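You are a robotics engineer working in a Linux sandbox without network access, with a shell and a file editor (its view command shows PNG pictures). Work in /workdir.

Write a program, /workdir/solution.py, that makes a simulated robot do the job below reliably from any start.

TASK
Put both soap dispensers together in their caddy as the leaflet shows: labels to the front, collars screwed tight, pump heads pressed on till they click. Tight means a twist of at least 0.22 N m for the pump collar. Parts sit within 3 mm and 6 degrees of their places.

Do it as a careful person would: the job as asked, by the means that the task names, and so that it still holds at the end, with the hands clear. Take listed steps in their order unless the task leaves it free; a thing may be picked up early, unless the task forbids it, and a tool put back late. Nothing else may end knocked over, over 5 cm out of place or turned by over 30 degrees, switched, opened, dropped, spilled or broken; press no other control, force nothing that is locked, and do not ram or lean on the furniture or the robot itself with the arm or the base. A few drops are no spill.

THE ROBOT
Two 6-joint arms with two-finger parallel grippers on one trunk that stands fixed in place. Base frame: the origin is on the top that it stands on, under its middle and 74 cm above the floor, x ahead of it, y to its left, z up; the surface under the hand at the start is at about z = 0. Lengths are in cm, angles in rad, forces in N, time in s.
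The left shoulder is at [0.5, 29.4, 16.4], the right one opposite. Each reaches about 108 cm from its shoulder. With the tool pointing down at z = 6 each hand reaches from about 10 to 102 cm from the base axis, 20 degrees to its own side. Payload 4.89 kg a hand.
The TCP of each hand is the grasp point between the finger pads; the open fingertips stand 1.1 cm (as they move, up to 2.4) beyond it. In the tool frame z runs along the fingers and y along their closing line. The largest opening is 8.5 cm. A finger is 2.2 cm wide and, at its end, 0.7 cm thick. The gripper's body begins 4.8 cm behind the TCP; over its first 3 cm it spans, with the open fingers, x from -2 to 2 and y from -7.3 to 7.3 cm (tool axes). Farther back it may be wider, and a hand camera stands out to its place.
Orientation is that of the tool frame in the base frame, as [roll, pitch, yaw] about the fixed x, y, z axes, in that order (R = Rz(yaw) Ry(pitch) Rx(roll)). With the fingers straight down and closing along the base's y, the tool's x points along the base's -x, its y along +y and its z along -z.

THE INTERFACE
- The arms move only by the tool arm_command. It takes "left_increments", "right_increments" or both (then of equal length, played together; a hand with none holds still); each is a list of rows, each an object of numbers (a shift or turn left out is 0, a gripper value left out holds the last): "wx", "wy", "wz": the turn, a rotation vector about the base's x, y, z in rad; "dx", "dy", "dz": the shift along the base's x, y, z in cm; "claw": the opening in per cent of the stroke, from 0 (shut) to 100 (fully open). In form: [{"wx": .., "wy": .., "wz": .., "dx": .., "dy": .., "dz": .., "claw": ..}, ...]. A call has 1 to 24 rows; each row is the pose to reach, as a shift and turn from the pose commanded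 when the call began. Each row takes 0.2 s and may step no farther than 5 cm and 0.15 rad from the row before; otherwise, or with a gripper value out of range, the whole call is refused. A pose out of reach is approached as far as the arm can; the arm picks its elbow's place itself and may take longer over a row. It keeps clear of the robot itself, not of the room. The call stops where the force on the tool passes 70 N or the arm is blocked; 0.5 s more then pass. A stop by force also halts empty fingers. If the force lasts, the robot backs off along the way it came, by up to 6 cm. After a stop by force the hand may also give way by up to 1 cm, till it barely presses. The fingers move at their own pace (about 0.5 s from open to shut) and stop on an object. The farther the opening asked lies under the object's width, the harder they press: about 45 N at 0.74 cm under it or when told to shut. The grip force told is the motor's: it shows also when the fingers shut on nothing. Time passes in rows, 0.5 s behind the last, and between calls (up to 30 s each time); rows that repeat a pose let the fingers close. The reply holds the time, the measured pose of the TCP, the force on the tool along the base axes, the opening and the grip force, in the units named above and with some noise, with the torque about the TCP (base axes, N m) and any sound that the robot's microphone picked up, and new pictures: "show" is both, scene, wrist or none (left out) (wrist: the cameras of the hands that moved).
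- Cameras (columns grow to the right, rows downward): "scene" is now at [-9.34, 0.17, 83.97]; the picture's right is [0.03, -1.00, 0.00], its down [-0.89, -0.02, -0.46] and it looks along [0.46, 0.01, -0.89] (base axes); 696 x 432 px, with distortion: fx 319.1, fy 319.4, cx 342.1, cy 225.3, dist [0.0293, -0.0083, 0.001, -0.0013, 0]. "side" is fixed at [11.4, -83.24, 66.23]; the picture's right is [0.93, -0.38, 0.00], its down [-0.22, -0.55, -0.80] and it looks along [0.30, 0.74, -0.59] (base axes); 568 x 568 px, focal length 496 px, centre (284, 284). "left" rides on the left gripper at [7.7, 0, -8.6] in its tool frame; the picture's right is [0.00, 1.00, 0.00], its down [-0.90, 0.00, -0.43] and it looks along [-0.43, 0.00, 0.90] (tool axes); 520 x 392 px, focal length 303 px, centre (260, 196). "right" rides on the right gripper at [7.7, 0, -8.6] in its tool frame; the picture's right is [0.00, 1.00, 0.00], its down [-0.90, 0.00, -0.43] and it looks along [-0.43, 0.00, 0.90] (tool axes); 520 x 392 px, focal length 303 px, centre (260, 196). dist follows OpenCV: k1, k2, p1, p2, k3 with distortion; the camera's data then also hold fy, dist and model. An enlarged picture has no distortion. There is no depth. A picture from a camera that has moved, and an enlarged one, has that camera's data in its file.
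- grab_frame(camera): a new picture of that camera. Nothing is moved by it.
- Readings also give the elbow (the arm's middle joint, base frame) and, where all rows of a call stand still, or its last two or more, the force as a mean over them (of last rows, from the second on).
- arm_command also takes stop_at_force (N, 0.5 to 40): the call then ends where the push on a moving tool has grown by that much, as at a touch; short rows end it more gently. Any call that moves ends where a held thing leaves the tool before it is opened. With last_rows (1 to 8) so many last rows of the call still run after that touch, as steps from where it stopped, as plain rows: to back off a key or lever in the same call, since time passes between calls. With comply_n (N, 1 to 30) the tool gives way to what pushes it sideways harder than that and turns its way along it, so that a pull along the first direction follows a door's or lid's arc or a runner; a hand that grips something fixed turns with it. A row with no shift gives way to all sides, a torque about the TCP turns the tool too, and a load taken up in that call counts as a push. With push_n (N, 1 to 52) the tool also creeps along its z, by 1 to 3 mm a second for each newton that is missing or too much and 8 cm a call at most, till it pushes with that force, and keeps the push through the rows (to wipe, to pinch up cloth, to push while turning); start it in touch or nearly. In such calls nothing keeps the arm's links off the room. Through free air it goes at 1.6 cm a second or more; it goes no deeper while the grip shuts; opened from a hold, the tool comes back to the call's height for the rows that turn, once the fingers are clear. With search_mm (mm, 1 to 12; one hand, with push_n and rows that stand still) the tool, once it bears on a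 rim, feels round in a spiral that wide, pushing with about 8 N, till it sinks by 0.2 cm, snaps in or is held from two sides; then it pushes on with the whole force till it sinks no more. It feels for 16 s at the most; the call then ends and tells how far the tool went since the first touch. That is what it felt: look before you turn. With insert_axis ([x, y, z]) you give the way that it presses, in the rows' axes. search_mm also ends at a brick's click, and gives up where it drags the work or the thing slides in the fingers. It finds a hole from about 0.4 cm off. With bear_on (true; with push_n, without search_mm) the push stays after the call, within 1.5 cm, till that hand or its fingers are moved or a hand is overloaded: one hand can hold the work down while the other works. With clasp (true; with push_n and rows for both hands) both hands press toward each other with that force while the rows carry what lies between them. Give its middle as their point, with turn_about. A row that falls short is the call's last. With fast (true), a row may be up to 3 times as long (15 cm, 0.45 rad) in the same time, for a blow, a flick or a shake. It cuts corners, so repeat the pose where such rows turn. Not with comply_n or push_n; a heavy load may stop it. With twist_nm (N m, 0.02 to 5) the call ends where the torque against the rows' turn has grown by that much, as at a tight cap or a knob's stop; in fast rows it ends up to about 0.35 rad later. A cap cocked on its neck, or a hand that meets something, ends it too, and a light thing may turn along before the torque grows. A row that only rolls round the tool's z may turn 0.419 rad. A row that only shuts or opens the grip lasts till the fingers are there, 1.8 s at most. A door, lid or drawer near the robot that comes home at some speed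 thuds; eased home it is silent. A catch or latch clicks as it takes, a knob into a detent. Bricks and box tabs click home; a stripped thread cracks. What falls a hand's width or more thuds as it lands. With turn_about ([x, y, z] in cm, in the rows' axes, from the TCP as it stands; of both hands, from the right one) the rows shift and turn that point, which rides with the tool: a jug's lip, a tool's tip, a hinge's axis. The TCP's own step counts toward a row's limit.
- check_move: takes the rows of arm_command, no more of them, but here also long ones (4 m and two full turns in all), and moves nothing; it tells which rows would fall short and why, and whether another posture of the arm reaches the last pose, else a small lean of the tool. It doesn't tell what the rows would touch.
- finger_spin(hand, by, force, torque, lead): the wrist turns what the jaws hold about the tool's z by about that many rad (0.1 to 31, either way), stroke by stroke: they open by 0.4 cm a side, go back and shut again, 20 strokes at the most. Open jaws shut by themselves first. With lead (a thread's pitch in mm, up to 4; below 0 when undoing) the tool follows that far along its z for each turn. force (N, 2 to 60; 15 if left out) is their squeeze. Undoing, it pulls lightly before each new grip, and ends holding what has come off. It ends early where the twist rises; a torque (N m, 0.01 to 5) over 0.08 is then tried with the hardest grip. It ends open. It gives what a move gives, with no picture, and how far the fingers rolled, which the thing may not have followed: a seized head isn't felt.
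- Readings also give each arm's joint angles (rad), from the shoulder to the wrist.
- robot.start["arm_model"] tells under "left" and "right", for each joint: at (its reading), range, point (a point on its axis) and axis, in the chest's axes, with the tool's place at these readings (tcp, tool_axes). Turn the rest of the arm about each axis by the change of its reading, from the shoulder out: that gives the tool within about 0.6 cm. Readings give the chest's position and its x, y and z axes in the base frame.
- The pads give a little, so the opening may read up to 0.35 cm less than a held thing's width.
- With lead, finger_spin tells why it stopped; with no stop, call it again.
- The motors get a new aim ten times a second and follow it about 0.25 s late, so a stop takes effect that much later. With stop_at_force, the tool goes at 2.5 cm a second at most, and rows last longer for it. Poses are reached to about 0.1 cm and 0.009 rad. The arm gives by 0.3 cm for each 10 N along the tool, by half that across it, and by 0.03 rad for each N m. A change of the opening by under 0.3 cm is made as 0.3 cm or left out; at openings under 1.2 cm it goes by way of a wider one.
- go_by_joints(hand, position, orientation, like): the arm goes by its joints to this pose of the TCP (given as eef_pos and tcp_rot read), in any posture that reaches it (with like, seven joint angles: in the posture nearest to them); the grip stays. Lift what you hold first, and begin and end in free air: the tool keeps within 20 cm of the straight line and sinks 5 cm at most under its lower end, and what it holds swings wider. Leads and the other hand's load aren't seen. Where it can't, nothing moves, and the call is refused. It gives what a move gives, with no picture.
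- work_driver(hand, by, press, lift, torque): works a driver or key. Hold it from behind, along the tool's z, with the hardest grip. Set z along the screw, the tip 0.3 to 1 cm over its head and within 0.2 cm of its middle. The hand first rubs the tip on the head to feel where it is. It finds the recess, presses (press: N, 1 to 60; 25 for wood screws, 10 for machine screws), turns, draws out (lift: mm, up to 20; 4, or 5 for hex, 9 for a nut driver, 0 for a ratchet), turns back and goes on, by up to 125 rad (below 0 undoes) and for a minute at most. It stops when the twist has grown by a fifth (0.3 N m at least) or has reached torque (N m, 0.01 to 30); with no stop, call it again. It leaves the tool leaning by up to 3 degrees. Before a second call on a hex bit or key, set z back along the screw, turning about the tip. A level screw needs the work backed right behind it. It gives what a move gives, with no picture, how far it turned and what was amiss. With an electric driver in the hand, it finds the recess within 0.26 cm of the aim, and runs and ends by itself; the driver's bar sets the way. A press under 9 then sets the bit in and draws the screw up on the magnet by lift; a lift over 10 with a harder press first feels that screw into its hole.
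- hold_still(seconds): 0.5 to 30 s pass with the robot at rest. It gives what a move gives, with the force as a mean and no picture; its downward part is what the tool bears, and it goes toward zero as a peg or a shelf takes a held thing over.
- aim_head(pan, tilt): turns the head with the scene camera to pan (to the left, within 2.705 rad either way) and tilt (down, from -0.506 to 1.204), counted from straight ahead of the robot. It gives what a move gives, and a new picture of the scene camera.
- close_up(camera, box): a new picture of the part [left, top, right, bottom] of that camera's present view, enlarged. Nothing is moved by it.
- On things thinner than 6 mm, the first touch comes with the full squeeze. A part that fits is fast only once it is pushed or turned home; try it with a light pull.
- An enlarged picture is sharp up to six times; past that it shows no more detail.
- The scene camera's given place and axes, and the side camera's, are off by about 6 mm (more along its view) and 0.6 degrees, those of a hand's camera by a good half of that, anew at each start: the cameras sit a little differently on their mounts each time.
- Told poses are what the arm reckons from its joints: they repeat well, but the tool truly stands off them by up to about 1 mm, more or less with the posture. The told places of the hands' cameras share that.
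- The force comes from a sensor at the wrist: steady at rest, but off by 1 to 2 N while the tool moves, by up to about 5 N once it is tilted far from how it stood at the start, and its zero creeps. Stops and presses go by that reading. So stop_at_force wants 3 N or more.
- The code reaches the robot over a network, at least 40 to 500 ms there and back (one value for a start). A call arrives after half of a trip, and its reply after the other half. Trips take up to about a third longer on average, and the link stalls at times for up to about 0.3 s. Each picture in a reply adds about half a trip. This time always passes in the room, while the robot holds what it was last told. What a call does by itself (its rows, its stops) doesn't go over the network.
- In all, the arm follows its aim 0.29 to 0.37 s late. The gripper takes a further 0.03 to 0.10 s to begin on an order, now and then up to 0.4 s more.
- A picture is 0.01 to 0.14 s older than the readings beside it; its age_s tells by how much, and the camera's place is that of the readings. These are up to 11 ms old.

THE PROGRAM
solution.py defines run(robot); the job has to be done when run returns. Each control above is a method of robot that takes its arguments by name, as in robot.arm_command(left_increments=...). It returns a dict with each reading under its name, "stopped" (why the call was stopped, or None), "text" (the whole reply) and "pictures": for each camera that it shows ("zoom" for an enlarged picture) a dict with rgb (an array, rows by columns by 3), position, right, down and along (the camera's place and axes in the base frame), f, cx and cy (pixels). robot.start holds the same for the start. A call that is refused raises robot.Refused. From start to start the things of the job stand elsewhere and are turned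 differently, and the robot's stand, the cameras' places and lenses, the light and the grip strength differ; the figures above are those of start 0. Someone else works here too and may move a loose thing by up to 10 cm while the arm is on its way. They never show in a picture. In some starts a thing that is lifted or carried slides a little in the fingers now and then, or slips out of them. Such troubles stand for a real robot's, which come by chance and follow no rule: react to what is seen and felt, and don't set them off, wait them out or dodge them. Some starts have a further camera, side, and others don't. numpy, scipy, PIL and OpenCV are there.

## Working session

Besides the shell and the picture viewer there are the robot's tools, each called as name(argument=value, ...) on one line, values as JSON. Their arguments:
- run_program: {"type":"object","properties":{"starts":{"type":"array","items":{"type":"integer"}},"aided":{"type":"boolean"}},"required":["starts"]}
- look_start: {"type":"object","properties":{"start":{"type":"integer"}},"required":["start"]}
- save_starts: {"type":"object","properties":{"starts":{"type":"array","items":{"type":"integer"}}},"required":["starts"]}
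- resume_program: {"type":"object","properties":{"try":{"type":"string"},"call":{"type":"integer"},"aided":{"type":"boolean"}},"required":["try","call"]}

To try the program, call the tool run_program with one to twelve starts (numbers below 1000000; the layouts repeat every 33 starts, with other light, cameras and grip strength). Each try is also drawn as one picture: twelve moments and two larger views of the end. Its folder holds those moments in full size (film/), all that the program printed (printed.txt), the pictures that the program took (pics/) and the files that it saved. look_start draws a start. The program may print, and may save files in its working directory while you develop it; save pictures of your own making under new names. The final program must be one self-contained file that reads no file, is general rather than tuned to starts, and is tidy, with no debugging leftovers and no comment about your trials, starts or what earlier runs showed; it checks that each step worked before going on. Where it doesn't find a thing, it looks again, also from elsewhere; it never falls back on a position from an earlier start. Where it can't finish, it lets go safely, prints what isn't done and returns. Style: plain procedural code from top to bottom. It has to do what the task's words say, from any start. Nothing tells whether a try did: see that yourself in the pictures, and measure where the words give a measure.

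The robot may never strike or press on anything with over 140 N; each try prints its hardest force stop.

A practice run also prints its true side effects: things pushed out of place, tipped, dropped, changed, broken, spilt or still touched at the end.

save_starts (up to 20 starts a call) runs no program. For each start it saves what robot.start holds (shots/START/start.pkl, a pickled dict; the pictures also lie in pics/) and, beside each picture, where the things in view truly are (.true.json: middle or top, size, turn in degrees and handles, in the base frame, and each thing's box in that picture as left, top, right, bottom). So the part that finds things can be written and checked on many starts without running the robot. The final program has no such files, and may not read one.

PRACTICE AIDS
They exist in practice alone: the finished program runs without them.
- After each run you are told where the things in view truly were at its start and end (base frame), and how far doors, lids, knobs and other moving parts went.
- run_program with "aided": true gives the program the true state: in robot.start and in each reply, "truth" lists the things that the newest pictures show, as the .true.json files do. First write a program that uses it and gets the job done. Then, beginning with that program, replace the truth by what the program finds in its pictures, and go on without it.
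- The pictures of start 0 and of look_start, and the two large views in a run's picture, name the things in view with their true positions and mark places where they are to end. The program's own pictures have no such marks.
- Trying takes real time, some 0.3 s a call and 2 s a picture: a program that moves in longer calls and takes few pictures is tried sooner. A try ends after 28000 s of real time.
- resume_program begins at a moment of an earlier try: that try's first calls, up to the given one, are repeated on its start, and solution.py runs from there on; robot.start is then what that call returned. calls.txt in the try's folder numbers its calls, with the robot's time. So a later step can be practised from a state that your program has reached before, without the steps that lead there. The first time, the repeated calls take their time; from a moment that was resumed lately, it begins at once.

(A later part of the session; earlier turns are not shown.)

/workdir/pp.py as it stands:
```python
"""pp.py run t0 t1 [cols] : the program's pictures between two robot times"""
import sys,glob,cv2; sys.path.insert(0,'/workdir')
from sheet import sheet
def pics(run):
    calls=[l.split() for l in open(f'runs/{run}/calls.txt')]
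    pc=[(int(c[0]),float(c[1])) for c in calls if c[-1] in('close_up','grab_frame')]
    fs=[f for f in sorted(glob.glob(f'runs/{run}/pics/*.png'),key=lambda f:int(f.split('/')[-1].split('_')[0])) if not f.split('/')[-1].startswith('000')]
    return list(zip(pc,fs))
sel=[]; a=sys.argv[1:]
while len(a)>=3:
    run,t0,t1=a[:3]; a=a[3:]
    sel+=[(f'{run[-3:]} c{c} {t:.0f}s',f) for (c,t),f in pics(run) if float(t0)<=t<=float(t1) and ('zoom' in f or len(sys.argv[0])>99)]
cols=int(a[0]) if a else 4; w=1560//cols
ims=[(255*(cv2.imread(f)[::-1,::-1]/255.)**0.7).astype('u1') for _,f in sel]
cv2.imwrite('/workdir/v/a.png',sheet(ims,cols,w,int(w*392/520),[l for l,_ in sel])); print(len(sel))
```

run_program(starts=[571,572,573,574,575,576,577,578,579,580,581,582])

```text
start 571: the program ran to its end; ended at 856 s after 410 calls; force stops 0; side effects: none; picture: runs/044_start571/film.png
truly, at the start (base frame, cm): soap caddy middle [28.5, -4.4, 1.8], turned -79.0 degrees; hand soap bottle middle [15.4, 17.7, 5.7], turned -144.0 degrees; neck seal middle [29.1, 22.4, 1.4], turned -69.0 degrees; pump insert middle [38.5, -25.5, 8.1], turned -90.0 degrees; stem sleeve middle [39.5, -15.0, 0.6], turned 7.0 degrees; dish soap bottle middle [32.2, 14.3, 6.7], turned -120.0 degrees; neck seal middle [26.0, 37.9, 0.4], turned -98.0 degrees; pump insert middle [38.5, -34.5, 8.1], turned -90.0 degrees; stem sleeve middle [15.8, -13.2, 0.6], turned 83.0 degrees; pump collar middle [22.3, -20.5, 2.0], turned -100.0 degrees; pump head middle [29.7, -25.5, 2.1], turned -90.0 degrees; pump collar middle [23.0, -38.0, 2.0], turned -90.0 degrees; pump head middle [29.7, -34.5, 2.1], turned -90.0 degrees; leaflet middle [53.7, -7.4, 13.3], turned -92.0 degrees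; pump board middle [31.0, -30.0, 5.7], turned -90.0 degrees; napkin middle [32.3, -58.3, 2.7], its own corners [[36.1, -58.1, 0.6], [40.0, -64.4, 2.5], [23.7, -71.2, 0.7], [24.4, -46.4, 4.4]], 36% lying open
truly, at the end (base frame, cm): soap caddy middle [28.5, -4.4, 1.8], turned -79.0 degrees; hand soap bottle middle [27.6, 0.1, 6.5], turned -81.0 degrees; neck seal middle [27.6, 0.1, 11.9], turned -111.0 degrees; pump insert middle [27.7, 0.1, 9.0], turned -64.0 degrees; stem sleeve middle [27.7, 0.1, 13.4], turned 38.0 degrees; dish soap bottle middle [29.3, -8.9, 6.5], turned -80.0 degrees; neck seal middle [29.3, -8.9, 11.9], turned -121.0 degrees; pump insert middle [29.3, -8.9, 9.0], turned -58.0 degrees; stem sleeve middle [29.3, -9.0, 13.4], turned 74.0 degrees; pump collar middle [27.6, 0.1, 11.8], turned -93.0 degrees; pump head middle [28.0, -9.2, 15.7], turned -79.0 degrees; pump collar middle [29.3, -8.9, 11.8], turned -87.0 degrees; pump head middle [26.4, -0.1, 15.7], turned -80.0 degrees; napkin middle [32.3, -58.3, 2.7], its own corners [[36.1, -58.1, 0.6], [40.0, -64.4, 2.5], [23.7, -71.2, 0.7], [24.4, -46.4, 4.4]], 36% lying open; linen basket middle [32.0, -60.5, 3.3], turned -90.0 degrees; pump board middle [31.0, -30.0, 5.7], turned -90.0 degrees
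178 s: the bottle is fitted (green bottle)
240 s: the bottle is fitted (amber bottle)
270 s: the seal is fitted (green bottle)
304 s: the seal is fitted (amber bottle)
348 s: the insert is fitted (green bottle)
392 s: the insert is fitted (amber bottle)
565 s: the collar is fitted (green bottle)
724 s: the collar is fitted (amber bottle)
754 s: the sleeve is fitted (green bottle)
784 s: the sleeve is fitted (amber bottle)
817 s: the head is fitted (green bottle)
851 s: the head is fitted (amber bottle)
Both dispensers are put together.

start 572: the program ran to its end; ended at 879 s after 452 calls; force stops 0; side effects: none; picture: runs/044_start572/film.png
truly, at the start (base frame, cm): soap caddy middle [32.4, 18.2, 1.8], turned -88.0 degrees; hand soap bottle middle [32.4, 32.2, 6.4], turned 44.0 degrees; neck seal middle [21.4, 32.8, 0.4], turned -36.0 degrees; pump insert middle [42.4, -0.4, 8.1], turned -89.0 degrees; stem sleeve middle [24.4, 19.1, 0.6], turned -3.0 degrees; dish soap bottle middle [20.4, 45.0, 5.7], turned -12.0 degrees; neck seal middle [38.0, 62.3, 0.4], turned 167.0 degrees; pump insert middle [42.6, -9.4, 8.1], turned -89.0 degrees; stem sleeve middle [19.1, 17.0, 0.6], turned -111.0 degrees; pump collar middle [25.5, 0.9, 2.0], turned -3.0 degrees; pump head middle [34.9, -0.7, 2.1], turned -22.0 degrees; pump collar middle [27.2, -13.2, 2.0], turned -89.0 degrees; pump head middle [33.8, -9.5, 2.1], turned -89.0 degrees; pump board middle [35.0, -5.0, 5.7], turned -89.0 degrees; leaflet middle [60.7, 20.1, 13.3], turned -100.0 degrees; bottle board middle [35.0, 44.0, 0.7], turned -90.0 degrees
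truly, at the end (base frame, cm): soap caddy middle [32.4, 18.2, 1.8], turned -88.0 degrees; hand soap bottle middle [32.2, 22.8, 6.5], turned -90.0 degrees; neck seal middle [32.2, 22.7, 11.9], turned -57.0 degrees; pump insert middle [32.7, 13.5, 9.0], turned -92.0 degrees; stem sleeve middle [32.7, 13.5, 13.4], turned -13.0 degrees; dish soap bottle middle [32.6, 13.6, 6.5], turned -90.0 degrees; neck seal middle [32.6, 13.6, 11.9], turned 89.0 degrees; pump insert middle [32.2, 22.8, 9.0], turned -67.0 degrees; stem sleeve middle [32.2, 22.7, 13.4], turned -96.0 degrees; pump collar middle [32.6, 13.6, 11.8], turned 13.0 degrees; pump head middle [31.3, 13.5, 15.7], turned -89.0 degrees; pump collar middle [32.2, 22.8, 11.8], turned -72.0 degrees; pump head middle [30.9, 22.7, 15.7], turned -89.0 degrees; napkin middle [37.2, -33.3, 2.7], its own corners [[41.1, -33.1, 0.6], [45.0, -39.4, 2.5], [28.7, -46.2, 0.7], [29.4, -21.4, 4.4]], 36% lying open; linen basket middle [37.0, -35.5, 3.3], turned -90.0 degrees; bottle board middle [35.0, 44.0, 0.7], turned -90.0 degrees
184 s: the bottle is fitted (amber bottle)
244 s: the bottle is fitted (green bottle)
280 s: the seal is fitted (amber bottle)
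321 s: the seal is fitted (green bottle)
362 s: the insert is fitted (amber bottle)
401 s: the insert is fitted (green bottle)
511 s: the collar is fitted (amber bottle)
525 s: the collar slipped out of the fingers
742 s: the collar is fitted (green bottle)
773 s: the sleeve is fitted (amber bottle)
802 s: the sleeve is fitted (green bottle)
834 s: the head is fitted (amber bottle)
875 s: the head is fitted (green bottle)
Both dispensers are put together.

start 573: the program ran to its end; ended at 901 s after 447 calls; force stops 0; side effects: none; picture: runs/044_start573/film.png
truly, at the start (base frame, cm): soap caddy middle [33.9, 7.2, 1.8], turned -92.0 degrees; hand soap bottle middle [41.1, 39.2, 6.7], turned 3.0 degrees; neck seal middle [10.8, 25.2, 0.4], turned 116.0 degrees; pump insert middle [43.5, -10.5, 8.1], turned -90.0 degrees; stem sleeve middle [15.9, -6.5, 0.6], turned 48.0 degrees; dish soap bottle middle [19.3, 21.8, 5.7], turned -94.0 degrees; neck seal middle [39.8, 26.4, 1.4], turned -141.0 degrees; pump insert middle [43.5, -19.5, 8.1], turned -90.0 degrees; stem sleeve middle [26.0, 6.8, 0.6], turned 18.0 degrees; pump collar middle [28.0, -7.0, 2.0], turned -90.0 degrees; pump head middle [34.6, -10.5, 2.1], turned -90.0 degrees; pump collar middle [28.0, -23.0, 2.0], turned -90.0 degrees; pump head middle [34.6, -19.5, 2.1], turned -90.0 degrees; leaflet middle [59.8, 10.1, 13.3], turned -90.0 degrees; pump board middle [36.0, -15.0, 5.7], turned -90.0 degrees; bottle board middle [35.0, 34.0, 0.7], turned -90.0 degrees
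truly, at the end (base frame, cm): soap caddy middle [33.9, 7.2, 1.8], turned -92.0 degrees; hand soap bottle middle [34.1, 11.8, 6.5], turned -94.0 degrees; neck seal middle [34.2, 11.7, 11.9], turned 146.0 degrees; pump insert middle [34.1, 11.8, 9.0], turned -82.0 degrees; stem sleeve middle [34.1, 11.8, 13.4], turned 26.0 degrees; dish soap bottle middle [33.7, 2.6, 6.5], turned -94.0 degrees; neck seal middle [33.7, 2.6, 11.9], turned -176.0 degrees; pump insert middle [33.7, 2.6, 9.0], turned -83.0 degrees; stem sleeve middle [33.7, 2.6, 13.4], turned 12.0 degrees; pump collar middle [33.7, 2.6, 11.8], turned -96.0 degrees; pump head middle [32.8, 11.8, 15.7], turned -93.0 degrees; pump collar middle [34.1, 11.8, 11.8], turned -79.0 degrees; pump head middle [32.3, 2.7, 15.6], turned -93.0 degrees; napkin middle [37.2, -43.3, 2.7], its own corners [[41.1, -43.1, 0.6], [45.0, -49.4, 2.5], [28.7, -56.2, 0.7], [29.4, -31.4, 4.4]], 36% lying open; linen basket middle [37.0, -45.5, 3.3], turned -90.0 degrees; bottle board middle [35.0, 34.0, 0.7], turned -90.0 degrees
164 s: the bottle is fitted (green bottle)
240 s: the bottle is fitted (amber bottle)
269 s: the seal is fitted (green bottle)
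298 s: the seal slipped out of the fingers
409 s: the seal is fitted (amber bottle)
453 s: the insert is fitted (green bottle)
498 s: the insert is fitted (amber bottle)
616 s: the collar is fitted (green bottle)
764 s: the collar is fitted (amber bottle)
795 s: the sleeve is fitted (green bottle)
827 s: the sleeve is fitted (amber bottle)
862 s: the head is fitted (green bottle)
896 s: the head is fitted (amber bottle)
Both dispensers are put together.

start 574: the program ran to its end; ended at 856 s after 466 calls; force stops 0; side effects: none; picture: runs/044_start574/film.png
truly, at the start (base frame, cm): soap caddy middle [33.4, 14.5, 1.8], turned -100.0 degrees; hand soap bottle middle [40.0, 53.5, 5.7], turned -80.0 degrees; neck seal middle [38.1, 31.6, 1.4], turned -53.0 degrees; pump insert middle [43.5, -5.5, 8.1], turned -90.0 degrees; stem sleeve middle [34.4, -23.2, 0.6], turned -115.0 degrees; dish soap bottle middle [18.8, 37.7, 6.1], turned 141.0 degrees; neck seal middle [27.9, 38.5, 1.4], turned 24.0 degrees; pump insert middle [43.5, -14.5, 8.1], turned -90.0 degrees; stem sleeve middle [24.6, 24.3, 0.6], turned -100.0 degrees; pump collar middle [28.0, -2.0, 2.0], turned -90.0 degrees; pump head middle [34.6, -5.5, 2.1], turned -90.0 degrees; pump collar middle [28.0, -18.0, 2.0], turned -90.0 degrees; pump head middle [34.6, -14.5, 2.1], turned -90.0 degrees; pump board middle [36.0, -10.0, 5.7], turned -90.0 degrees; leaflet middle [58.6, 12.5, 13.3], turned -91.0 degrees; bottle board middle [32.7, 39.8, 0.7], turned -88.0 degrees
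truly, at the end (base frame, cm): soap caddy middle [33.4, 14.5, 1.8], turned -100.0 degrees; hand soap bottle middle [34.2, 19.1, 6.5], turned -102.0 degrees; neck seal middle [34.2, 19.0, 11.9], turned -86.0 degrees; pump insert middle [34.2, 19.1, 9.0], turned -71.0 degrees; stem sleeve middle [34.2, 19.0, 13.4], turned -75.0 degrees; dish soap bottle middle [32.6, 10.0, 6.5], turned -102.0 degrees; neck seal middle [32.5, 10.0, 11.9], turned 12.0 degrees; pump insert middle [32.6, 10.0, 9.0], turned -88.0 degrees; stem sleeve middle [32.6, 10.0, 13.4], turned -115.0 degrees; pump collar middle [34.2, 19.1, 11.8], turned -101.0 degrees; pump head middle [32.8, 19.3, 15.6], turned -101.0 degrees; pump collar middle [32.6, 10.0, 11.8], turned 101.0 degrees; pump head middle [31.2, 10.3, 15.7], turned -101.0 degrees; napkin middle [37.2, -38.3, 2.7], its own corners [[41.1, -38.1, 0.6], [45.0, -44.4, 2.5], [28.7, -51.2, 0.7], [29.4, -26.4, 4.4]], 36% lying open; linen basket middle [37.0, -40.5, 3.3], turned -90.0 degrees
184 s: the bottle is fitted (green bottle)
222 s: the bottle is fitted (amber bottle)
232 s: the fingers missed the seal
269 s: the seal is fitted (green bottle)
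286 s: the seal is not where it was seen
382 s: the seal is fitted (amber bottle)
422 s: the insert is fitted (green bottle)
458 s: the insert is fitted (amber bottle)
595 s: the collar is fitted (green bottle)
729 s: the collar is fitted (amber bottle)
761 s: the sleeve is fitted (green bottle)
792 s: the sleeve is fitted (amber bottle)
822 s: the head is fitted (green bottle)
851 s: the head is fitted (amber bottle)
Both dispensers are put together.

start 575: the program ran to its end; ended at 943 s after 436 calls; force stops 0; side effects: none; picture: runs/044_start575/film.png
truly, at the start (base frame, cm): soap caddy middle [35.3, -0.7, 1.8], turned -88.0 degrees; hand soap bottle middle [27.5, 37.3, 5.7], turned -90.0 degrees; neck seal middle [35.2, 18.6, 1.4], turned -40.0 degrees; pump insert middle [42.0, -20.5, 8.1], turned -89.0 degrees; stem sleeve middle [44.0, 6.7, 0.6], turned 98.0 degrees; dish soap bottle middle [18.6, 11.2, 5.7], turned 38.0 degrees; neck seal middle [36.2, 29.9, 1.4], turned -154.0 degrees; pump insert middle [42.1, -29.5, 8.1], turned -89.0 degrees; stem sleeve middle [40.5, -34.1, 1.6], turned 20.0 degrees; pump collar middle [26.5, -17.1, 2.0], turned -89.0 degrees; pump head middle [33.1, -19.6, 2.1], turned 39.0 degrees; pump collar middle [26.6, -33.1, 2.0], turned -89.0 degrees; pump head middle [33.3, -29.6, 2.1], turned -89.0 degrees; leaflet middle [57.5, -1.3, 13.3], turned -90.0 degrees; pump board middle [34.6, -25.0, 5.7], turned -89.0 degrees; bottle board middle [35.0, 24.0, 0.7], turned -90.0 degrees
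truly, at the end (base frame, cm): soap caddy middle [35.3, -0.7, 1.8], turned -88.0 degrees; hand soap bottle middle [35.2, 3.9, 6.5], turned -90.0 degrees; neck seal middle [35.5, -5.3, 11.9], turned -65.0 degrees; pump insert middle [35.2, 3.9, 9.0], turned -60.0 degrees; stem sleeve middle [35.5, -5.3, 13.4], turned 135.0 degrees; dish soap bottle middle [35.5, -5.3, 6.5], turned -90.0 degrees; pump insert middle [35.5, -5.3, 9.0], turned -64.0 degrees; stem sleeve middle [35.2, 3.9, 13.4], turned 77.0 degrees; pump collar middle [35.2, 3.9, 11.8], turned -86.0 degrees; pump head middle [33.9, 3.9, 15.7], turned -89.0 degrees; pump collar middle [35.5, -5.3, 11.8], turned -88.0 degrees; pump head middle [34.1, -5.3, 15.7], turned -90.0 degrees; napkin middle [37.3, -53.3, 2.7], its own corners [[41.1, -53.1, 0.6], [45.0, -59.4, 2.5], [28.7, -66.2, 0.7], [29.4, -41.4, 4.4]], 36% lying open; linen basket middle [37.0, -55.5, 3.3], turned -90.0 degrees
186 s: the bottle is fitted (green bottle)
234 s: the bottle is fitted (amber bottle)
264 s: the seal is fitted (green bottle)
295 s: the seal is fitted (amber bottle)
346 s: the insert is fitted (green bottle)
394 s: the insert is fitted (amber bottle)
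547 s: the collar is fitted (green bottle)
694 s: the collar is fitted (amber bottle)
727 s: the sleeve is fitted (green bottle)
856 s: the sleeve is fitted (amber bottle)
896 s: the head is fitted (green bottle)
938 s: the head is fitted (amber bottle)
Both dispensers are put together.

start 576: the program ran to its end; ended at 834 s after 436 calls; force stops 0; side effects: none; picture: runs/044_start576/film.png
truly, at the start (base frame, cm): soap caddy middle [36.9, 4.2, 1.8], turned -106.0 degrees; hand soap bottle middle [22.3, 24.6, 5.7], turned 97.0 degrees; neck seal middle [26.2, 9.9, 0.4], turned 68.0 degrees; pump insert middle [43.1, -15.2, 8.1], turned -89.0 degrees; stem sleeve middle [26.0, 5.9, 0.6], turned -7.0 degrees; dish soap bottle middle [38.6, 29.2, 6.7], turned 30.0 degrees; neck seal middle [49.5, 30.3, 0.4], turned 81.0 degrees; pump insert middle [43.2, -24.2, 8.1], turned -89.0 degrees; stem sleeve middle [39.5, -9.7, 1.6], turned -136.0 degrees; pump collar middle [27.6, -12.0, 2.0], turned -89.0 degrees; pump head middle [34.3, -15.4, 2.1], turned -89.0 degrees; pump collar middle [27.8, -28.0, 2.0], turned -89.0 degrees; pump head middle [34.4, -24.4, 2.1], turned -89.0 degrees; leaflet middle [58.5, 5.5, 13.3], turned -93.0 degrees; pump board middle [35.7, -19.8, 5.7], turned -89.0 degrees; napkin middle [37.3, -48.3, 2.7], its own corners [[41.1, -48.1, 0.6], [45.0, -54.4, 2.5], [28.7, -61.2, 0.7], [29.4, -36.4, 4.4]], 36% lying open
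truly, at the end (base frame, cm): soap caddy middle [36.9, 4.2, 1.8], turned -106.0 degrees; hand soap bottle middle [38.1, 8.6, 6.5], turned -107.0 degrees; neck seal middle [35.7, -0.2, 11.9], turned 72.0 degrees; pump insert middle [38.2, 8.7, 9.0], turned -74.0 degrees; stem sleeve middle [38.2, 8.7, 13.4], turned -31.0 degrees; dish soap bottle middle [35.7, -0.2, 6.5], turned -107.0 degrees; neck seal middle [38.1, 8.7, 11.9], turned 47.0 degrees; pump insert middle [35.7, -0.2, 9.0], turned -56.0 degrees; stem sleeve middle [35.7, -0.2, 13.4], turned -135.0 degrees; pump collar middle [38.1, 8.6, 11.8], turned -96.0 degrees; pump head middle [36.9, 9.1, 15.7], turned -107.0 degrees; pump collar middle [35.7, -0.2, 11.8], turned -64.0 degrees; pump head middle [34.4, 0.1, 15.7], turned -106.0 degrees; napkin middle [37.3, -48.3, 2.7], its own corners [[41.1, -48.1, 0.6], [45.0, -54.4, 2.5], [28.7, -61.2, 0.7], [29.4, -36.4, 4.4]], 36% lying open; linen basket middle [37.0, -50.5, 3.3], turned -90.0 degrees
178 s: the bottle is fitted (amber bottle)
223 s: the bottle is fitted (green bottle)
251 s: the seal is fitted (amber bottle)
277 s: the seal is fitted (green bottle)
321 s: the insert is fitted (amber bottle)
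364 s: the insert is fitted (green bottle)
478 s: the collar is fitted (amber bottle)
618 s: the collar is fitted (green bottle)
648 s: the sleeve is fitted (amber bottle)
760 s: the sleeve is fitted (green bottle)
793 s: the head is fitted (amber bottle)
829 s: the head is fitted (green bottle)
Both dispensers are put together.

start 577: the program ran to its end; ended at 807 s after 414 calls; force stops 0; side effects: none; picture: runs/044_start577/film.png
truly, at the start (base frame, cm): soap caddy middle [35.7, 9.1, 1.8], turned -96.0 degrees; hand soap bottle middle [28.0, 52.7, 2.7], turned -178.0 degrees; neck seal middle [11.3, 23.2, 0.4], turned -174.0 degrees; pump insert middle [43.5, -10.5, 8.1], turned -90.0 degrees; stem sleeve middle [26.5, 20.5, 0.6], turned 33.0 degrees; dish soap bottle middle [48.8, 39.7, 5.7], turned 110.0 degrees; neck seal middle [40.8, 24.5, 1.4], turned 11.0 degrees; pump insert middle [43.5, -19.5, 8.1], turned -90.0 degrees; stem sleeve middle [55.2, -22.6, 0.6], turned 11.0 degrees; pump collar middle [26.7, -8.2, 2.0], turned -126.0 degrees; pump head middle [36.2, -10.5, 2.1], turned 93.0 degrees; pump collar middle [28.0, -23.0, 2.0], turned -90.0 degrees; pump head middle [34.7, -19.5, 2.1], turned -90.0 degrees; leaflet middle [60.9, 8.6, 13.3], turned -83.0 degrees; pump board middle [36.0, -15.0, 5.7], turned -90.0 degrees; bottle board middle [33.6, 34.7, 0.7], turned -92.0 degrees
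truly, at the end (base frame, cm): soap caddy middle [35.7, 9.1, 1.8], turned -97.0 degrees; hand soap bottle middle [36.2, 13.6, 6.5], turned -99.0 degrees; neck seal middle [36.3, 13.6, 11.9], turned 148.0 degrees; pump insert middle [35.2, 4.5, 9.0], turned -75.0 degrees; stem sleeve middle [36.3, 13.6, 13.4], turned 27.0 degrees; dish soap bottle middle [35.2, 4.5, 6.5], turned -99.0 degrees; neck seal middle [35.2, 4.5, 11.9], turned -14.0 degrees; pump insert middle [36.3, 13.6, 9.0], turned -51.0 degrees; stem sleeve middle [35.2, 4.5, 13.4], turned 46.0 degrees; pump collar middle [35.2, 4.5, 11.8], turned -129.0 degrees; pump head middle [33.9, 4.7, 15.7], turned -99.0 degrees; pump collar middle [36.2, 13.6, 11.8], turned -69.0 degrees; pump head middle [35.0, 13.8, 15.7], turned -97.0 degrees; napkin middle [37.2, -43.3, 2.7], its own corners [[41.1, -43.1, 0.6], [45.0, -49.4, 2.5], [28.7, -56.2, 0.7], [29.4, -31.4, 4.4]], 36% lying open; linen basket middle [37.0, -45.5, 3.3], turned -90.0 degrees; bottle board middle [33.6, 34.7, 0.7], turned -92.0 degrees
169 s: the bottle is fitted (green bottle)
265 s: the bottle is fitted (amber bottle)
290 s: the seal is fitted (green bottle)
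331 s: the seal is fitted (amber bottle)
374 s: the insert is fitted (green bottle)
416 s: the insert is fitted (amber bottle)
528 s: the collar is fitted (green bottle)
664 s: the collar is fitted (amber bottle)
694 s: the sleeve is fitted (green bottle)
731 s: the sleeve is fitted (amber bottle)
771 s: the head is fitted (green bottle)
803 s: the head is fitted (amber bottle)
Both dispensers are put together.

start 578: the program ran to its end; ended at 726 s after 370 calls; force stops 0; side effects: none; picture: runs/044_start578/film.png
truly, at the start (base frame, cm): soap caddy middle [34.1, 7.7, 1.8], turned -78.0 degrees; hand soap bottle middle [18.6, 27.1, 5.7], turned -96.0 degrees; neck seal middle [25.3, 26.3, 1.4], turned -168.0 degrees; pump insert middle [43.5, -10.5, 8.1], turned -90.0 degrees; stem sleeve middle [58.2, -18.5, 0.6], turned 92.0 degrees; dish soap bottle middle [44.5, 38.8, 6.7], turned -5.0 degrees; neck seal middle [21.9, 13.6, 0.4], turned 114.0 degrees; pump insert middle [43.5, -19.5, 8.1], turned -90.0 degrees; stem sleeve middle [42.7, -5.5, 1.6], turned 55.0 degrees; pump collar middle [26.2, -8.7, 2.0], turned 167.0 degrees; pump head middle [34.6, -10.5, 2.1], turned -90.0 degrees; pump collar middle [26.5, -22.0, 2.0], turned 35.0 degrees; pump head middle [34.6, -19.5, 2.1], turned -90.0 degrees; leaflet middle [60.3, 7.7, 13.3], turned -85.0 degrees; pump board middle [36.0, -15.0, 5.7], turned -90.0 degrees; napkin middle [37.2, -43.3, 2.7], its own corners [[41.1, -43.1, 0.6], [45.0, -49.4, 2.5], [28.7, -56.2, 0.7], [29.4, -31.4, 4.4]], 36% lying open
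truly, at the end (base frame, cm): soap caddy middle [34.2, 7.7, 1.8], turned -78.0 degrees; hand soap bottle middle [33.2, 12.2, 6.5], turned -80.0 degrees; neck seal middle [33.2, 12.2, 11.9], turned 164.0 degrees; pump insert middle [33.2, 12.1, 9.0], turned -81.0 degrees; stem sleeve middle [33.2, 12.1, 13.4], turned 134.0 degrees; dish soap bottle middle [35.1, 3.2, 6.5], turned -80.0 degrees; neck seal middle [35.1, 3.2, 11.9], turned 107.0 degrees; pump insert middle [35.1, 3.2, 9.0], turned -86.0 degrees; stem sleeve middle [35.2, 3.2, 13.4], turned 67.0 degrees; pump collar middle [33.2, 12.2, 11.8], turned 167.0 degrees; pump head middle [33.8, 2.9, 15.7], turned -78.0 degrees; pump collar middle [35.1, 3.2, 11.8], turned 44.0 degrees; pump head middle [31.9, 11.9, 15.7], turned -79.0 degrees; napkin middle [37.2, -43.3, 2.7], its own corners [[41.1, -43.1, 0.6], [45.0, -49.4, 2.5], [28.7, -56.2, 0.7], [29.4, -31.4, 4.4]], 36% lying open; linen basket middle [37.0, -45.5, 3.3], turned -90.0 degrees; bottle board middle [35.0, 34.0, 0.7], turned -90.0 degrees
166 s: the bottle is fitted (amber bottle)
218 s: the bottle is fitted (green bottle)
243 s: the seal is fitted (amber bottle)
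268 s: the seal is fitted (green bottle)
308 s: the insert is fitted (amber bottle)
349 s: the insert is fitted (green bottle)
483 s: the collar is fitted (amber bottle)
596 s: the collar is fitted (green bottle)
627 s: the sleeve is fitted (amber bottle)
658 s: the sleeve is fitted (green bottle)
690 s: the head is fitted (amber bottle)
721 s: the head is fitted (green bottle)
Both dispensers are put together.

start 579: the program ran to its end; ended at 838 s after 430 calls; force stops 14, the hardest at 86 N; side effects: soap hands is still touched; soap collar1 is still touched; picture: runs/044_start579/film.png
truly, at the start (base frame, cm): soap caddy middle [33.7, -0.4, 1.8], turned -74.0 degrees; hand soap bottle middle [37.2, 16.1, 6.7], turned -163.0 degrees; neck seal middle [19.1, 14.1, 0.4], turned 163.0 degrees; pump insert middle [43.5, -20.5, 8.1], turned -90.0 degrees; stem sleeve middle [35.0, -35.0, 1.6], turned -154.0 degrees; dish soap bottle middle [25.9, 20.2, 6.7], turned -23.0 degrees; neck seal middle [60.3, 26.1, 0.4], turned 98.0 degrees; pump insert middle [43.5, -29.5, 8.1], turned -90.0 degrees; stem sleeve middle [21.4, 6.9, 0.6], turned 100.0 degrees; pump collar middle [28.0, -17.0, 2.0], turned -90.0 degrees; pump head middle [34.7, -20.5, 2.1], turned -90.0 degrees; pump collar middle [28.0, -33.0, 2.0], turned -90.0 degrees; pump head middle [34.7, -29.5, 2.1], turned -90.0 degrees; leaflet middle [58.9, -0.4, 13.3], turned -87.0 degrees; pump board middle [36.0, -25.0, 5.7], turned -90.0 degrees; bottle board middle [35.0, 24.0, 0.7], turned -90.0 degrees
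truly, at the end (base frame, cm): soap caddy middle [33.7, -0.4, 1.8], turned -77.0 degrees; hand soap bottle middle [39.9, 45.9, 35.6], turned -79.0 degrees; neck seal middle [39.7, 45.9, 41.1], turned 122.0 degrees; pump insert middle [34.9, -5.0, 9.0], turned -71.0 degrees; stem sleeve middle [35.0, -35.0, 1.6], turned -154.0 degrees; dish soap bottle middle [34.9, -4.9, 6.5], turned -76.0 degrees; neck seal middle [34.9, -5.0, 11.9], turned 42.0 degrees; pump insert middle [39.8, 45.9, 38.2], turned -40.0 degrees; stem sleeve middle [21.4, 6.9, 0.6], turned 100.0 degrees; pump collar middle [28.0, -17.0, 2.0], turned -90.0 degrees; pump head middle [34.7, -20.5, 2.1], turned -90.0 degrees; pump collar middle [39.8, 45.9, 41.0], turned -91.0 degrees; pump head middle [34.7, -29.5, 2.1], turned -90.0 degrees; napkin middle [37.3, -53.3, 2.7], its own corners [[41.1, -53.1, 0.6], [45.0, -59.4, 2.5], [28.7, -66.2, 0.7], [29.4, -41.4, 4.4]], 36% lying open; linen basket middle [37.0, -55.5, 3.3], turned -90.0 degrees
168 s: the bottle is fitted (amber bottle)
232 s: the bottle is fitted (green bottle)
236 s: the seal is not where it was seen
358 s: the seal is fitted (amber bottle)
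436 s: the seal is fitted (green bottle)
486 s: the insert is fitted (amber bottle)
532 s: the insert is fitted (green bottle)
713 s: the collar does not sit as it should
757 s: the insert no longer shows on its seat
768 s: the left arm was held up on its way
773 s: the left arm was held up on its way
778 s: the left arm was held up on its way
782 s: the left arm was held up on its way
787 s: the left arm was held up on its way
792 s: the left arm was held up on its way
796 s: the left arm was held up on its way
805 s: the left arm was held up on its way
810 s: the left arm was held up on its way
814 s: the left arm was held up on its way
819 s: the left arm was held up on its way
824 s: the left arm was held up on its way
829 s: the left arm was held up on its way
834 s: the left arm was held up on its way
Not done: insert (amber bottle), collar (amber bottle), collar (green bottle), sleeve (amber bottle), sleeve (green bottle), head (amber bottle), head (green bottle)

start 580: the program ran to its end; ended at 735 s after 386 calls; force stops 0; side effects: none; picture: runs/044_start580/film.png
truly, at the start (base frame, cm): soap caddy middle [34.7, -2.4, 1.8], turned -93.0 degrees; hand soap bottle middle [32.5, 14.3, 6.7], turned -145.0 degrees; neck seal middle [45.1, 7.6, 0.4], turned -9.0 degrees; pump insert middle [42.8, -20.7, 8.1], turned -91.0 degrees; stem sleeve middle [21.5, -6.6, 0.6], turned -120.0 degrees; dish soap bottle middle [18.5, 4.8, 5.7], turned -38.0 degrees; neck seal middle [25.5, 22.8, 1.4], turned -106.0 degrees; pump insert middle [42.7, -29.7, 8.1], turned -91.0 degrees; stem sleeve middle [19.4, -12.9, 0.6], turned -103.0 degrees; pump collar middle [27.4, -16.9, 2.0], turned -91.0 degrees; pump head middle [34.0, -20.5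, 2.1], turned -91.0 degrees; pump collar middle [27.1, -32.9, 2.0], turned -91.0 degrees; pump head middle [33.8, -29.5, 2.1], turned -91.0 degrees; leaflet middle [59.2, -0.2, 13.3], turned -93.0 degrees; pump board middle [35.2, -25.0, 5.7], turned -91.0 degrees; napkin middle [37.3, -53.3, 2.7], its own corners [[41.1, -53.1, 0.6], [45.0, -59.4, 2.5], [28.7, -66.2, 0.7], [29.4, -41.4, 4.4]], 36% lying open
truly, at the end (base frame, cm): soap caddy middle [34.7, -2.4, 1.8], turned -93.0 degrees; hand soap bottle middle [35.0, 2.2, 6.5], turned -95.0 degrees; neck seal middle [35.0, 2.2, 11.9], turned -10.0 degrees; pump insert middle [34.5, -7.0, 9.0], turned -70.0 degrees; stem sleeve middle [34.5, -7.0, 13.4], turned -138.0 degrees; dish soap bottle middle [34.5, -7.0, 6.5], turned -95.0 degrees; neck seal middle [34.5, -7.0, 11.9], turned -141.0 degrees; pump insert middle [35.0, 2.1, 9.0], turned -39.0 degrees; stem sleeve middle [35.0, 2.1, 13.4], turned -108.0 degrees; pump collar middle [34.5, -7.0, 11.8], turned -99.0 degrees; pump head middle [33.1, -6.9, 15.7], turned -95.0 degrees; pump collar middle [35.0, 2.2, 11.8], turned -78.0 degrees; pump head middle [33.7, 2.2, 15.7], turned -94.0 degrees; napkin middle [37.3, -53.3, 2.7], its own corners [[41.1, -53.1, 0.6], [45.0, -59.4, 2.5], [28.7, -66.2, 0.7], [29.4, -41.4, 4.4]], 36% lying open; linen basket middle [37.0, -55.5, 3.3], turned -90.0 degrees
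160 s: the bottle is fitted (amber bottle)
203 s: the bottle is fitted (green bottle)
226 s: the seal is fitted (amber bottle)
255 s: the seal is fitted (green bottle)
298 s: the insert is fitted (amber bottle)
337 s: the insert is fitted (green bottle)
481 s: the collar is fitted (amber bottle)
618 s: the collar is fitted (green bottle)
646 s: the sleeve is fitted (amber bottle)
672 s: the sleeve is fitted (green bottle)
703 s: the head is fitted (amber bottle)
731 s: the head is fitted (green bottle)
Both dispensers are put together.

start 581: the program ran to its end; ended at 974 s after 506 calls; force stops 0; side effects: none; picture: runs/044_start581/film.png
truly, at the start (base frame, cm): soap caddy middle [36.3, 15.5, 1.8], turned -104.0 degrees; hand soap bottle middle [19.4, 29.2, 5.7], turned 171.0 degrees; neck seal middle [43.9, 34.7, 1.4], turned 78.0 degrees; pump insert middle [42.4, -5.7, 8.1], turned -92.0 degrees; stem sleeve middle [39.0, -0.4, 1.6], turned -19.0 degrees; dish soap bottle middle [38.3, 47.4, 6.7], turned 39.0 degrees; neck seal middle [38.4, 36.5, 1.4], turned 154.0 degrees; pump insert middle [42.1, -14.7, 8.1], turned -92.0 degrees; stem sleeve middle [27.0, -6.5, 1.6], turned 150.0 degrees; pump collar middle [27.0, -1.7, 2.0], turned -92.0 degrees; pump head middle [33.6, -5.4, 2.1], turned -92.0 degrees; pump collar middle [24.5, -19.3, 2.0], turned -125.0 degrees; pump head middle [33.3, -14.4, 2.1], turned -92.0 degrees; leaflet middle [58.5, 14.4, 13.3], turned -93.0 degrees; pump board middle [34.8, -10.0, 5.7], turned -92.0 degrees; bottle board middle [35.0, 38.8, 0.7], turned -88.0 degrees
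truly, at the end (base frame, cm): soap caddy middle [36.3, 15.5, 1.8], turned -104.0 degrees; hand soap bottle middle [37.5, 19.9, 6.5], turned -106.0 degrees; neck seal middle [37.5, 19.8, 11.9], turned 49.0 degrees; pump insert middle [35.2, 11.1, 9.0], turned -97.0 degrees; stem sleeve middle [35.2, 11.0, 13.4], turned 0.0 degrees; dish soap bottle middle [35.1, 11.0, 6.5], turned -106.0 degrees; neck seal middle [35.2, 11.0, 11.9], turned 103.0 degrees; pump insert middle [37.4, 19.9, 9.0], turned -57.0 degrees; stem sleeve middle [37.4, 19.8, 13.4], turned 154.0 degrees; pump collar middle [37.5, 19.9, 11.8], turned -72.0 degrees; pump head middle [33.9, 11.4, 15.7], turned -105.0 degrees; pump collar middle [35.1, 11.0, 11.8], turned -122.0 degrees; pump head middle [36.1, 20.2, 15.7], turned -106.0 degrees; napkin middle [37.2, -38.3, 2.7], its own corners [[41.1, -38.1, 0.6], [45.0, -44.4, 2.5], [28.7, -51.2, 0.7], [29.4, -26.4, 4.4]], 36% lying open; linen basket middle [37.0, -40.5, 3.3], turned -90.0 degrees; bottle board middle [35.0, 38.8, 0.7], turned -88.0 degrees
182 s: the bottle is fitted (amber bottle)
242 s: the bottle is fitted (green bottle)
268 s: the seal is fitted (amber bottle)
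296 s: the seal is fitted (green bottle)
339 s: the insert is fitted (amber bottle)
378 s: the insert is fitted (green bottle)
513 s: the collar is fitted (amber bottle)
656 s: the collar is fitted (green bottle)
688 s: the sleeve is fitted (amber bottle)
781 s: the fingers missed the sleeve
791 s: the sleeve is not where it was seen
905 s: the sleeve is fitted (green bottle)
938 s: the head is fitted (amber bottle)
970 s: the head is fitted (green bottle)
Both dispensers are put together.

start 582: the program ran to its end; ended at 712 s after 384 calls; force stops 0; side effects: none; picture: runs/044_start582/film.png
truly, at the start (base frame, cm): soap caddy middle [36.2, 10.7, 1.8], turned -84.0 degrees; hand soap bottle middle [21.9, 24.8, 5.7], turned -164.0 degrees; neck seal middle [25.9, 9.3, 0.4], turned 115.0 degrees; pump insert middle [43.5, -10.5, 8.1], turned -90.0 degrees; stem sleeve middle [15.9, 6.3, 0.6], turned -49.0 degrees; dish soap bottle middle [20.0, 34.2, 5.7], turned -122.0 degrees; neck seal middle [29.9, 36.9, 1.4], turned -15.0 degrees; pump insert middle [43.5, -19.5, 8.1], turned -90.0 degrees; stem sleeve middle [33.5, -29.8, 0.6], turned -25.0 degrees; pump collar middle [26.6, -9.3, 2.0], turned 163.0 degrees; pump head middle [36.2, -10.5, 2.1], turned -40.0 degrees; pump collar middle [28.0, -23.0, 2.0], turned -90.0 degrees; pump head middle [34.6, -19.5, 2.1], turned -90.0 degrees; leaflet middle [59.4, 10.0, 13.3], turned -95.0 degrees; bottle board middle [35.0, 34.0, 0.7], turned -90.0 degrees; pump board middle [36.0, -15.0, 5.7], turned -90.0 degrees
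truly, at the end (base frame, cm): soap caddy middle [36.2, 10.7, 1.8], turned -84.0 degrees; hand soap bottle middle [35.7, 15.3, 6.5], turned -86.0 degrees; neck seal middle [36.7, 6.1, 11.9], turned 118.0 degrees; pump insert middle [35.7, 15.3, 9.0], turned -69.0 degrees; stem sleeve middle [35.6, 15.2, 13.4], turned -65.0 degrees; dish soap bottle middle [36.7, 6.1, 6.5], turned -86.0 degrees; neck seal middle [35.7, 15.3, 11.9], turned -27.0 degrees; pump insert middle [36.7, 6.1, 9.0], turned -79.0 degrees; stem sleeve middle [36.7, 6.1, 13.4], turned 29.0 degrees; pump collar middle [36.7, 6.1, 11.8], turned 150.0 degrees; pump head middle [34.3, 15.1, 15.6], turned -85.0 degrees; pump collar middle [35.7, 15.3, 11.8], turned -71.0 degrees; pump head middle [35.3, 6.0, 15.7], turned -85.0 degrees; napkin middle [37.2, -43.3, 2.7], its own corners [[41.1, -43.1, 0.6], [45.0, -49.4, 2.5], [28.7, -56.2, 0.7], [29.4, -31.4, 4.4]], 36% lying open; linen basket middle [37.0, -45.5, 3.3], turned -90.0 degrees; bottle board middle [35.0, 34.0, 0.7], turned -90.0 degrees
145 s: the bottle is fitted (amber bottle)
200 s: the bottle is fitted (green bottle)
223 s: the seal is fitted (amber bottle)
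253 s: the seal is fitted (green bottle)
292 s: the insert is fitted (amber bottle)
330 s: the insert is fitted (green bottle)
467 s: the collar is fitted (amber bottle)
594 s: the collar is fitted (green bottle)
622 s: the sleeve is fitted (amber bottle)
650 s: the sleeve is fitted (green bottle)
679 s: the head is fitted (amber bottle)
708 s: the head is fitted (green bottle)
Both dispensers are put together.
```

```bash
cd /workdir; python pp.py 044_start579 530 840 5; awk '$2>530 && $2<790' runs/044_start579/calls.txt | tr '\n' ';' | cut -c1-2500; echo; cat src/e_moves.py
```

```text
30
306 530.8 s arm_command;307 532.4 s arm_command;308 532.6 s close_up;309 533.9 s check_move;310 538.0 s arm_command;311 538.6 s check_move;312 539.7 s check_move;313 544.7 s arm_command;314 546.2 s arm_command;315 546.7 s check_move;316 551.8 s arm_command;317 554.0 s arm_command;318 554.2 s close_up;319 555.2 s check_move;320 556.5 s arm_command;321 560.0 s arm_command;322 562.2 s arm_command;323 563.3 s arm_command;324 564.6 s arm_command;325 565.0 s check_move;326 568.8 s arm_command;327 569.0 s close_up;328 569.7 s close_up;329 570.3 s close_up;330 572.0 s arm_command;331 573.1 s arm_command;332 578.0 s arm_command;333 582.1 s arm_command;334 647.8 s finger_spin;335 649.2 s arm_command;336 650.9 s arm_command;337 652.9 s arm_command;338 657.9 s arm_command;339 694.0 s finger_spin;340 695.5 s arm_command;341 697.2 s arm_command;342 699.2 s arm_command;343 701.1 s arm_command;344 702.4 s arm_command;345 704.0 s arm_command;346 704.2 s close_up;347 704.9 s check_move;348 709.0 s arm_command;349 709.3 s close_up;350 710.1 s check_move;351 713.2 s arm_command;352 713.5 s close_up;353 714.4 s check_move;354 716.2 s arm_command;355 716.6 s check_move;356 718.4 s arm_command;357 718.6 s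 close_up;358 719.3 s check_move;359 723.0 s arm_command;360 723.3 s close_up;361 724.3 s check_move;362 728.0 s arm_command;363 731.6 s arm_command;364 733.6 s arm_command;365 734.8 s arm_command;366 736.1 s arm_command;367 736.5 s check_move;368 738.0 s arm_command;369 738.3 s close_up;370 739.0 s close_up;371 739.5 s close_up;372 740.1 s check_move;373 743.7 s arm_command;374 744.0 s check_move;375 749.0 s arm_command;376 750.1 s arm_command;377 750.4 s close_up;378 751.0 s check_move;379 753.2 s arm_command;380 753.5 s close_up;381 754.2 s check_move;382 757.3 s arm_command;383 757.6 s close_up;384 758.2 s close_up;385 759.4 s check_move;386 763.7 s arm_command;387 764.0 s check_move;388 768.1 s arm_command;389 768.4 s close_up;390 769.5 s check_move;391 772.8 s arm_command;392 773.0 s close_up;393 774.2 s check_move;394 777.6 s arm_command;395 778.0 s close_up;396 779.1 s check_move;397 782.4 s arm_command;398 782.7 s close_up;399 783.8 s check_move;400 787.1 s arm_command;401 787.4 s close_up;402 788.4 s check_move;



# ---------------------------------------------------------------- moving and looking

WIDEST = 8.5
GIVE = 0.03                             # of the arm along the tool, in cm for each newton


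class Setback(Exception):
    """A step didn't work."""


def note(reply):
    """Takes in the robot's reply, and notices when the held part is gone."""
    S.reply = reply
    part = S.held
    if part:
        part.clicked |= 'heard: snap' in reply['text']
        part.pose = tool_pose(part.hand) @ part.grip
        if gap_of(part.hand) < part.gap - 0.25 or reply[part.hand + '_grip_force'] < 2:
            S.held, S.things, S.outdated = None, all_but(part), True
            raise Setback(f'the {part.kind} slipped out of the fingers')


def rows_to(hand, poses, gap):
    """The rows that lead from the present pose through the poses, as an argument for the robot."""
    now, turn, rows = tool_pose(hand), np.zeros(3), []
    for pose in poses:
        short = turn_of(pose @ inverse(now))
        turn = min((short, short - 2 * np.pi * unit(short)), key=lambda way: np.linalg.norm(way - turn))
        rows.append(dict(zip(('dx', 'dy', 'dz', 'wx', 'wy', 'wz'), np.r_[(pose - now)[:3, 3], turn].tolist())))
    if gap is not None:
        rows[0]['claw'] = gap / WIDEST * 100
    return {hand + '_increments': rows}


def play(hand, poses, gap=None, **options):
    """Leads the tool through the poses. False if it was stopped."""
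    for first in range(0, len(poses), 20):
        if not is_near(tool_pose(hand), poses[first], 4.95, 0.149):
            return False
        note(S.robot.arm_command(**rows_to(hand, poses[first:first + 20], gap), **options))
        if S.reply['stopped']:
            return False
    return True


def set_gap(hand, gap):
    play(hand, [tool_pose(hand)], max(gap, 0))


def glide(hand, goal, step=4.4):
    """Goes straight through free air."""
    if not play(hand, straight(tool_pose(hand), goal, step)) or gap_between(tool_pose(hand), goal) > 0.7:
        raise Setback(f'the {hand} arm was held up')


def rise(hand, height):
    glide(hand, frame(height * Z) @ tool_pose(hand), 2.5)


def feel(hand, start, goal, force, step):
    """Goes from the start, where the tool nearly is, toward the goal, till the push has grown by the force."""
    return play(hand, [start, *straight(start, goal, step)], stop_at_force=force)


def bar(hand, pose, width):
    """Rules out the postures within so many rad of the one for that pose."""
    S.arms[hand].barred.append((postures(hand, pose[None])[0][0], width))


def follow(hand, goal, gap, beyond=()):
    """Takes the tool to the goal and the empty fingers to the gap.
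    False if there is no clear way there and on to the poses beyond."""
    poses, claw = route(hand, goal, gap, tool_pose(other_hand(hand))), None if is_holding(hand) else gap
    if poses is None:
        return False
    S.verdict = S.robot.check_move(**rows_to(hand, [*poses[::-(len(poses) // 21 + 1)][::-1], *beyond], claw))['text']
    if 'fall short' in S.verdict:
        return False
    if not play(hand, poses, claw) or gap_between(tool_pose(hand), goal) > 1:
        bar(hand, goal, 0.3 if S.reply['stopped'] else 0.1)
        raise Setback(f'the {hand} arm was held up on its way')
    return True


def parkings(hand):
    """Poses that keep the hand out of the way: aside, or high up with the shoulder turned back.
    The one that it has comes first."""
    side, base = 1 if hand == 'left' else -1, frame((*S.arms[hand].points[0, :2], 0))
    poses = [frame((x, side * y, z)) @ DOWNWARD for x, y, z in ((40, 46, 42), (41, 28, 54))]
    poses += [base @ turned(Z, -side * bearing) @ frame((42, -13 * side, 94)) @ turned(Y, 95)
              for bearing in (30, 50, 68)]
    return sorted(poses, key=lambda pose: gap_between(tool_pose(hand), pose) > 1.5)


def park(hand, poses):
    return any(gap_between(tool_pose(hand), pose) < 1.5 or follow(hand, pose, WIDEST) for pose in poses)


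def travel(hand, goal, gap=WIDEST, beyond=()):
    """Takes the tool to the goal, with the other hand parked where it leaves room, or failing that left where it is.
    False if there is no clear way."""
    other, last, S.verdict = other_hand(hand), np.array([goal, *beyond][-1:]), ''
    joints = postures(hand, last)[0]
    for pose in (*parkings(other), tool_pose(other)):
        leaves_room = room_at(hand, last, joints, gap, [], pose).min() > 0 and route(hand, goal, gap, pose)
        if leaves_room and park(other, [pose]):
            if follow(hand, goal, gap, beyond):
                S.busy = hand
                return True
            if 'fall short' in S.verdict and 'the other arm' not in S.verdict:
                break
    if 'fall short' in S.verdict:
        bar(hand, last[0], 0.1)
    return False


def reach_one(hands, poses, penalties=0, beyond=None):
    """Takes one of the hands to the handiest of the poses, and gives that hand and the pose's index.
    beyond: for each pose, one that the tool is to go on to."""
    costs = np.array([effort(hand, poses, WIDEST, all_but(S.held)) + 0.5 * (hand != S.busy) for hand in hands])
    costs = costs + penalties
    for which, index in zip(*np.unravel_index(np.argsort(costs, None)[:12], costs.shape)):
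        onward = [] if beyond is None else [beyond[index]]
        if np.isfinite(costs[which, index]) and travel(hands[which], poses[index], beyond=onward):
            return hands[which], index
    raise Setback('no clear way was found')


def camera_at(hand, eye, target, down):
    """The tool pose that has the camera at the eye, looking at the target with the picture's down toward that side."""
    along = unit(np.subtract(target, eye))
    right = unit(np.cross(down, along))
    return frame_from_axes(eye, [right, np.cross(along, right), along]) @ inverse(S.mount[hand])


def look(hand, point=None, size=None):
    """A view from the hand's camera: all of it, or so many cm round the point, enlarged."""
    if point is None:
        return make_view(hand, S.robot.grab_frame(camera=hand)['pictures'][hand], gap_of(hand))
    lens = S.robot.start['pictures'][hand]
    whole = np.array(lens['rgb'].shape[1::-1])
    local = apply(inverse(tool_pose(hand) @ S.mount[hand] @ S.correction[hand]), point)
    half = whole / 2 * np.clip(size * lens['f'] / local[2] / whole[1], 0.2, 1)
    centre = (local[:2] / local[2] * lens['f'] + (lens['cx'], lens['cy'])).clip(half, whole - half)
    box = [int(round(bound)) for bound in (*(centre - half), *(centre + half))]
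    return make_view(hand, S.robot.close_up(camera=hand, box=box)['pictures']['zoom'], gap_of(hand))
```

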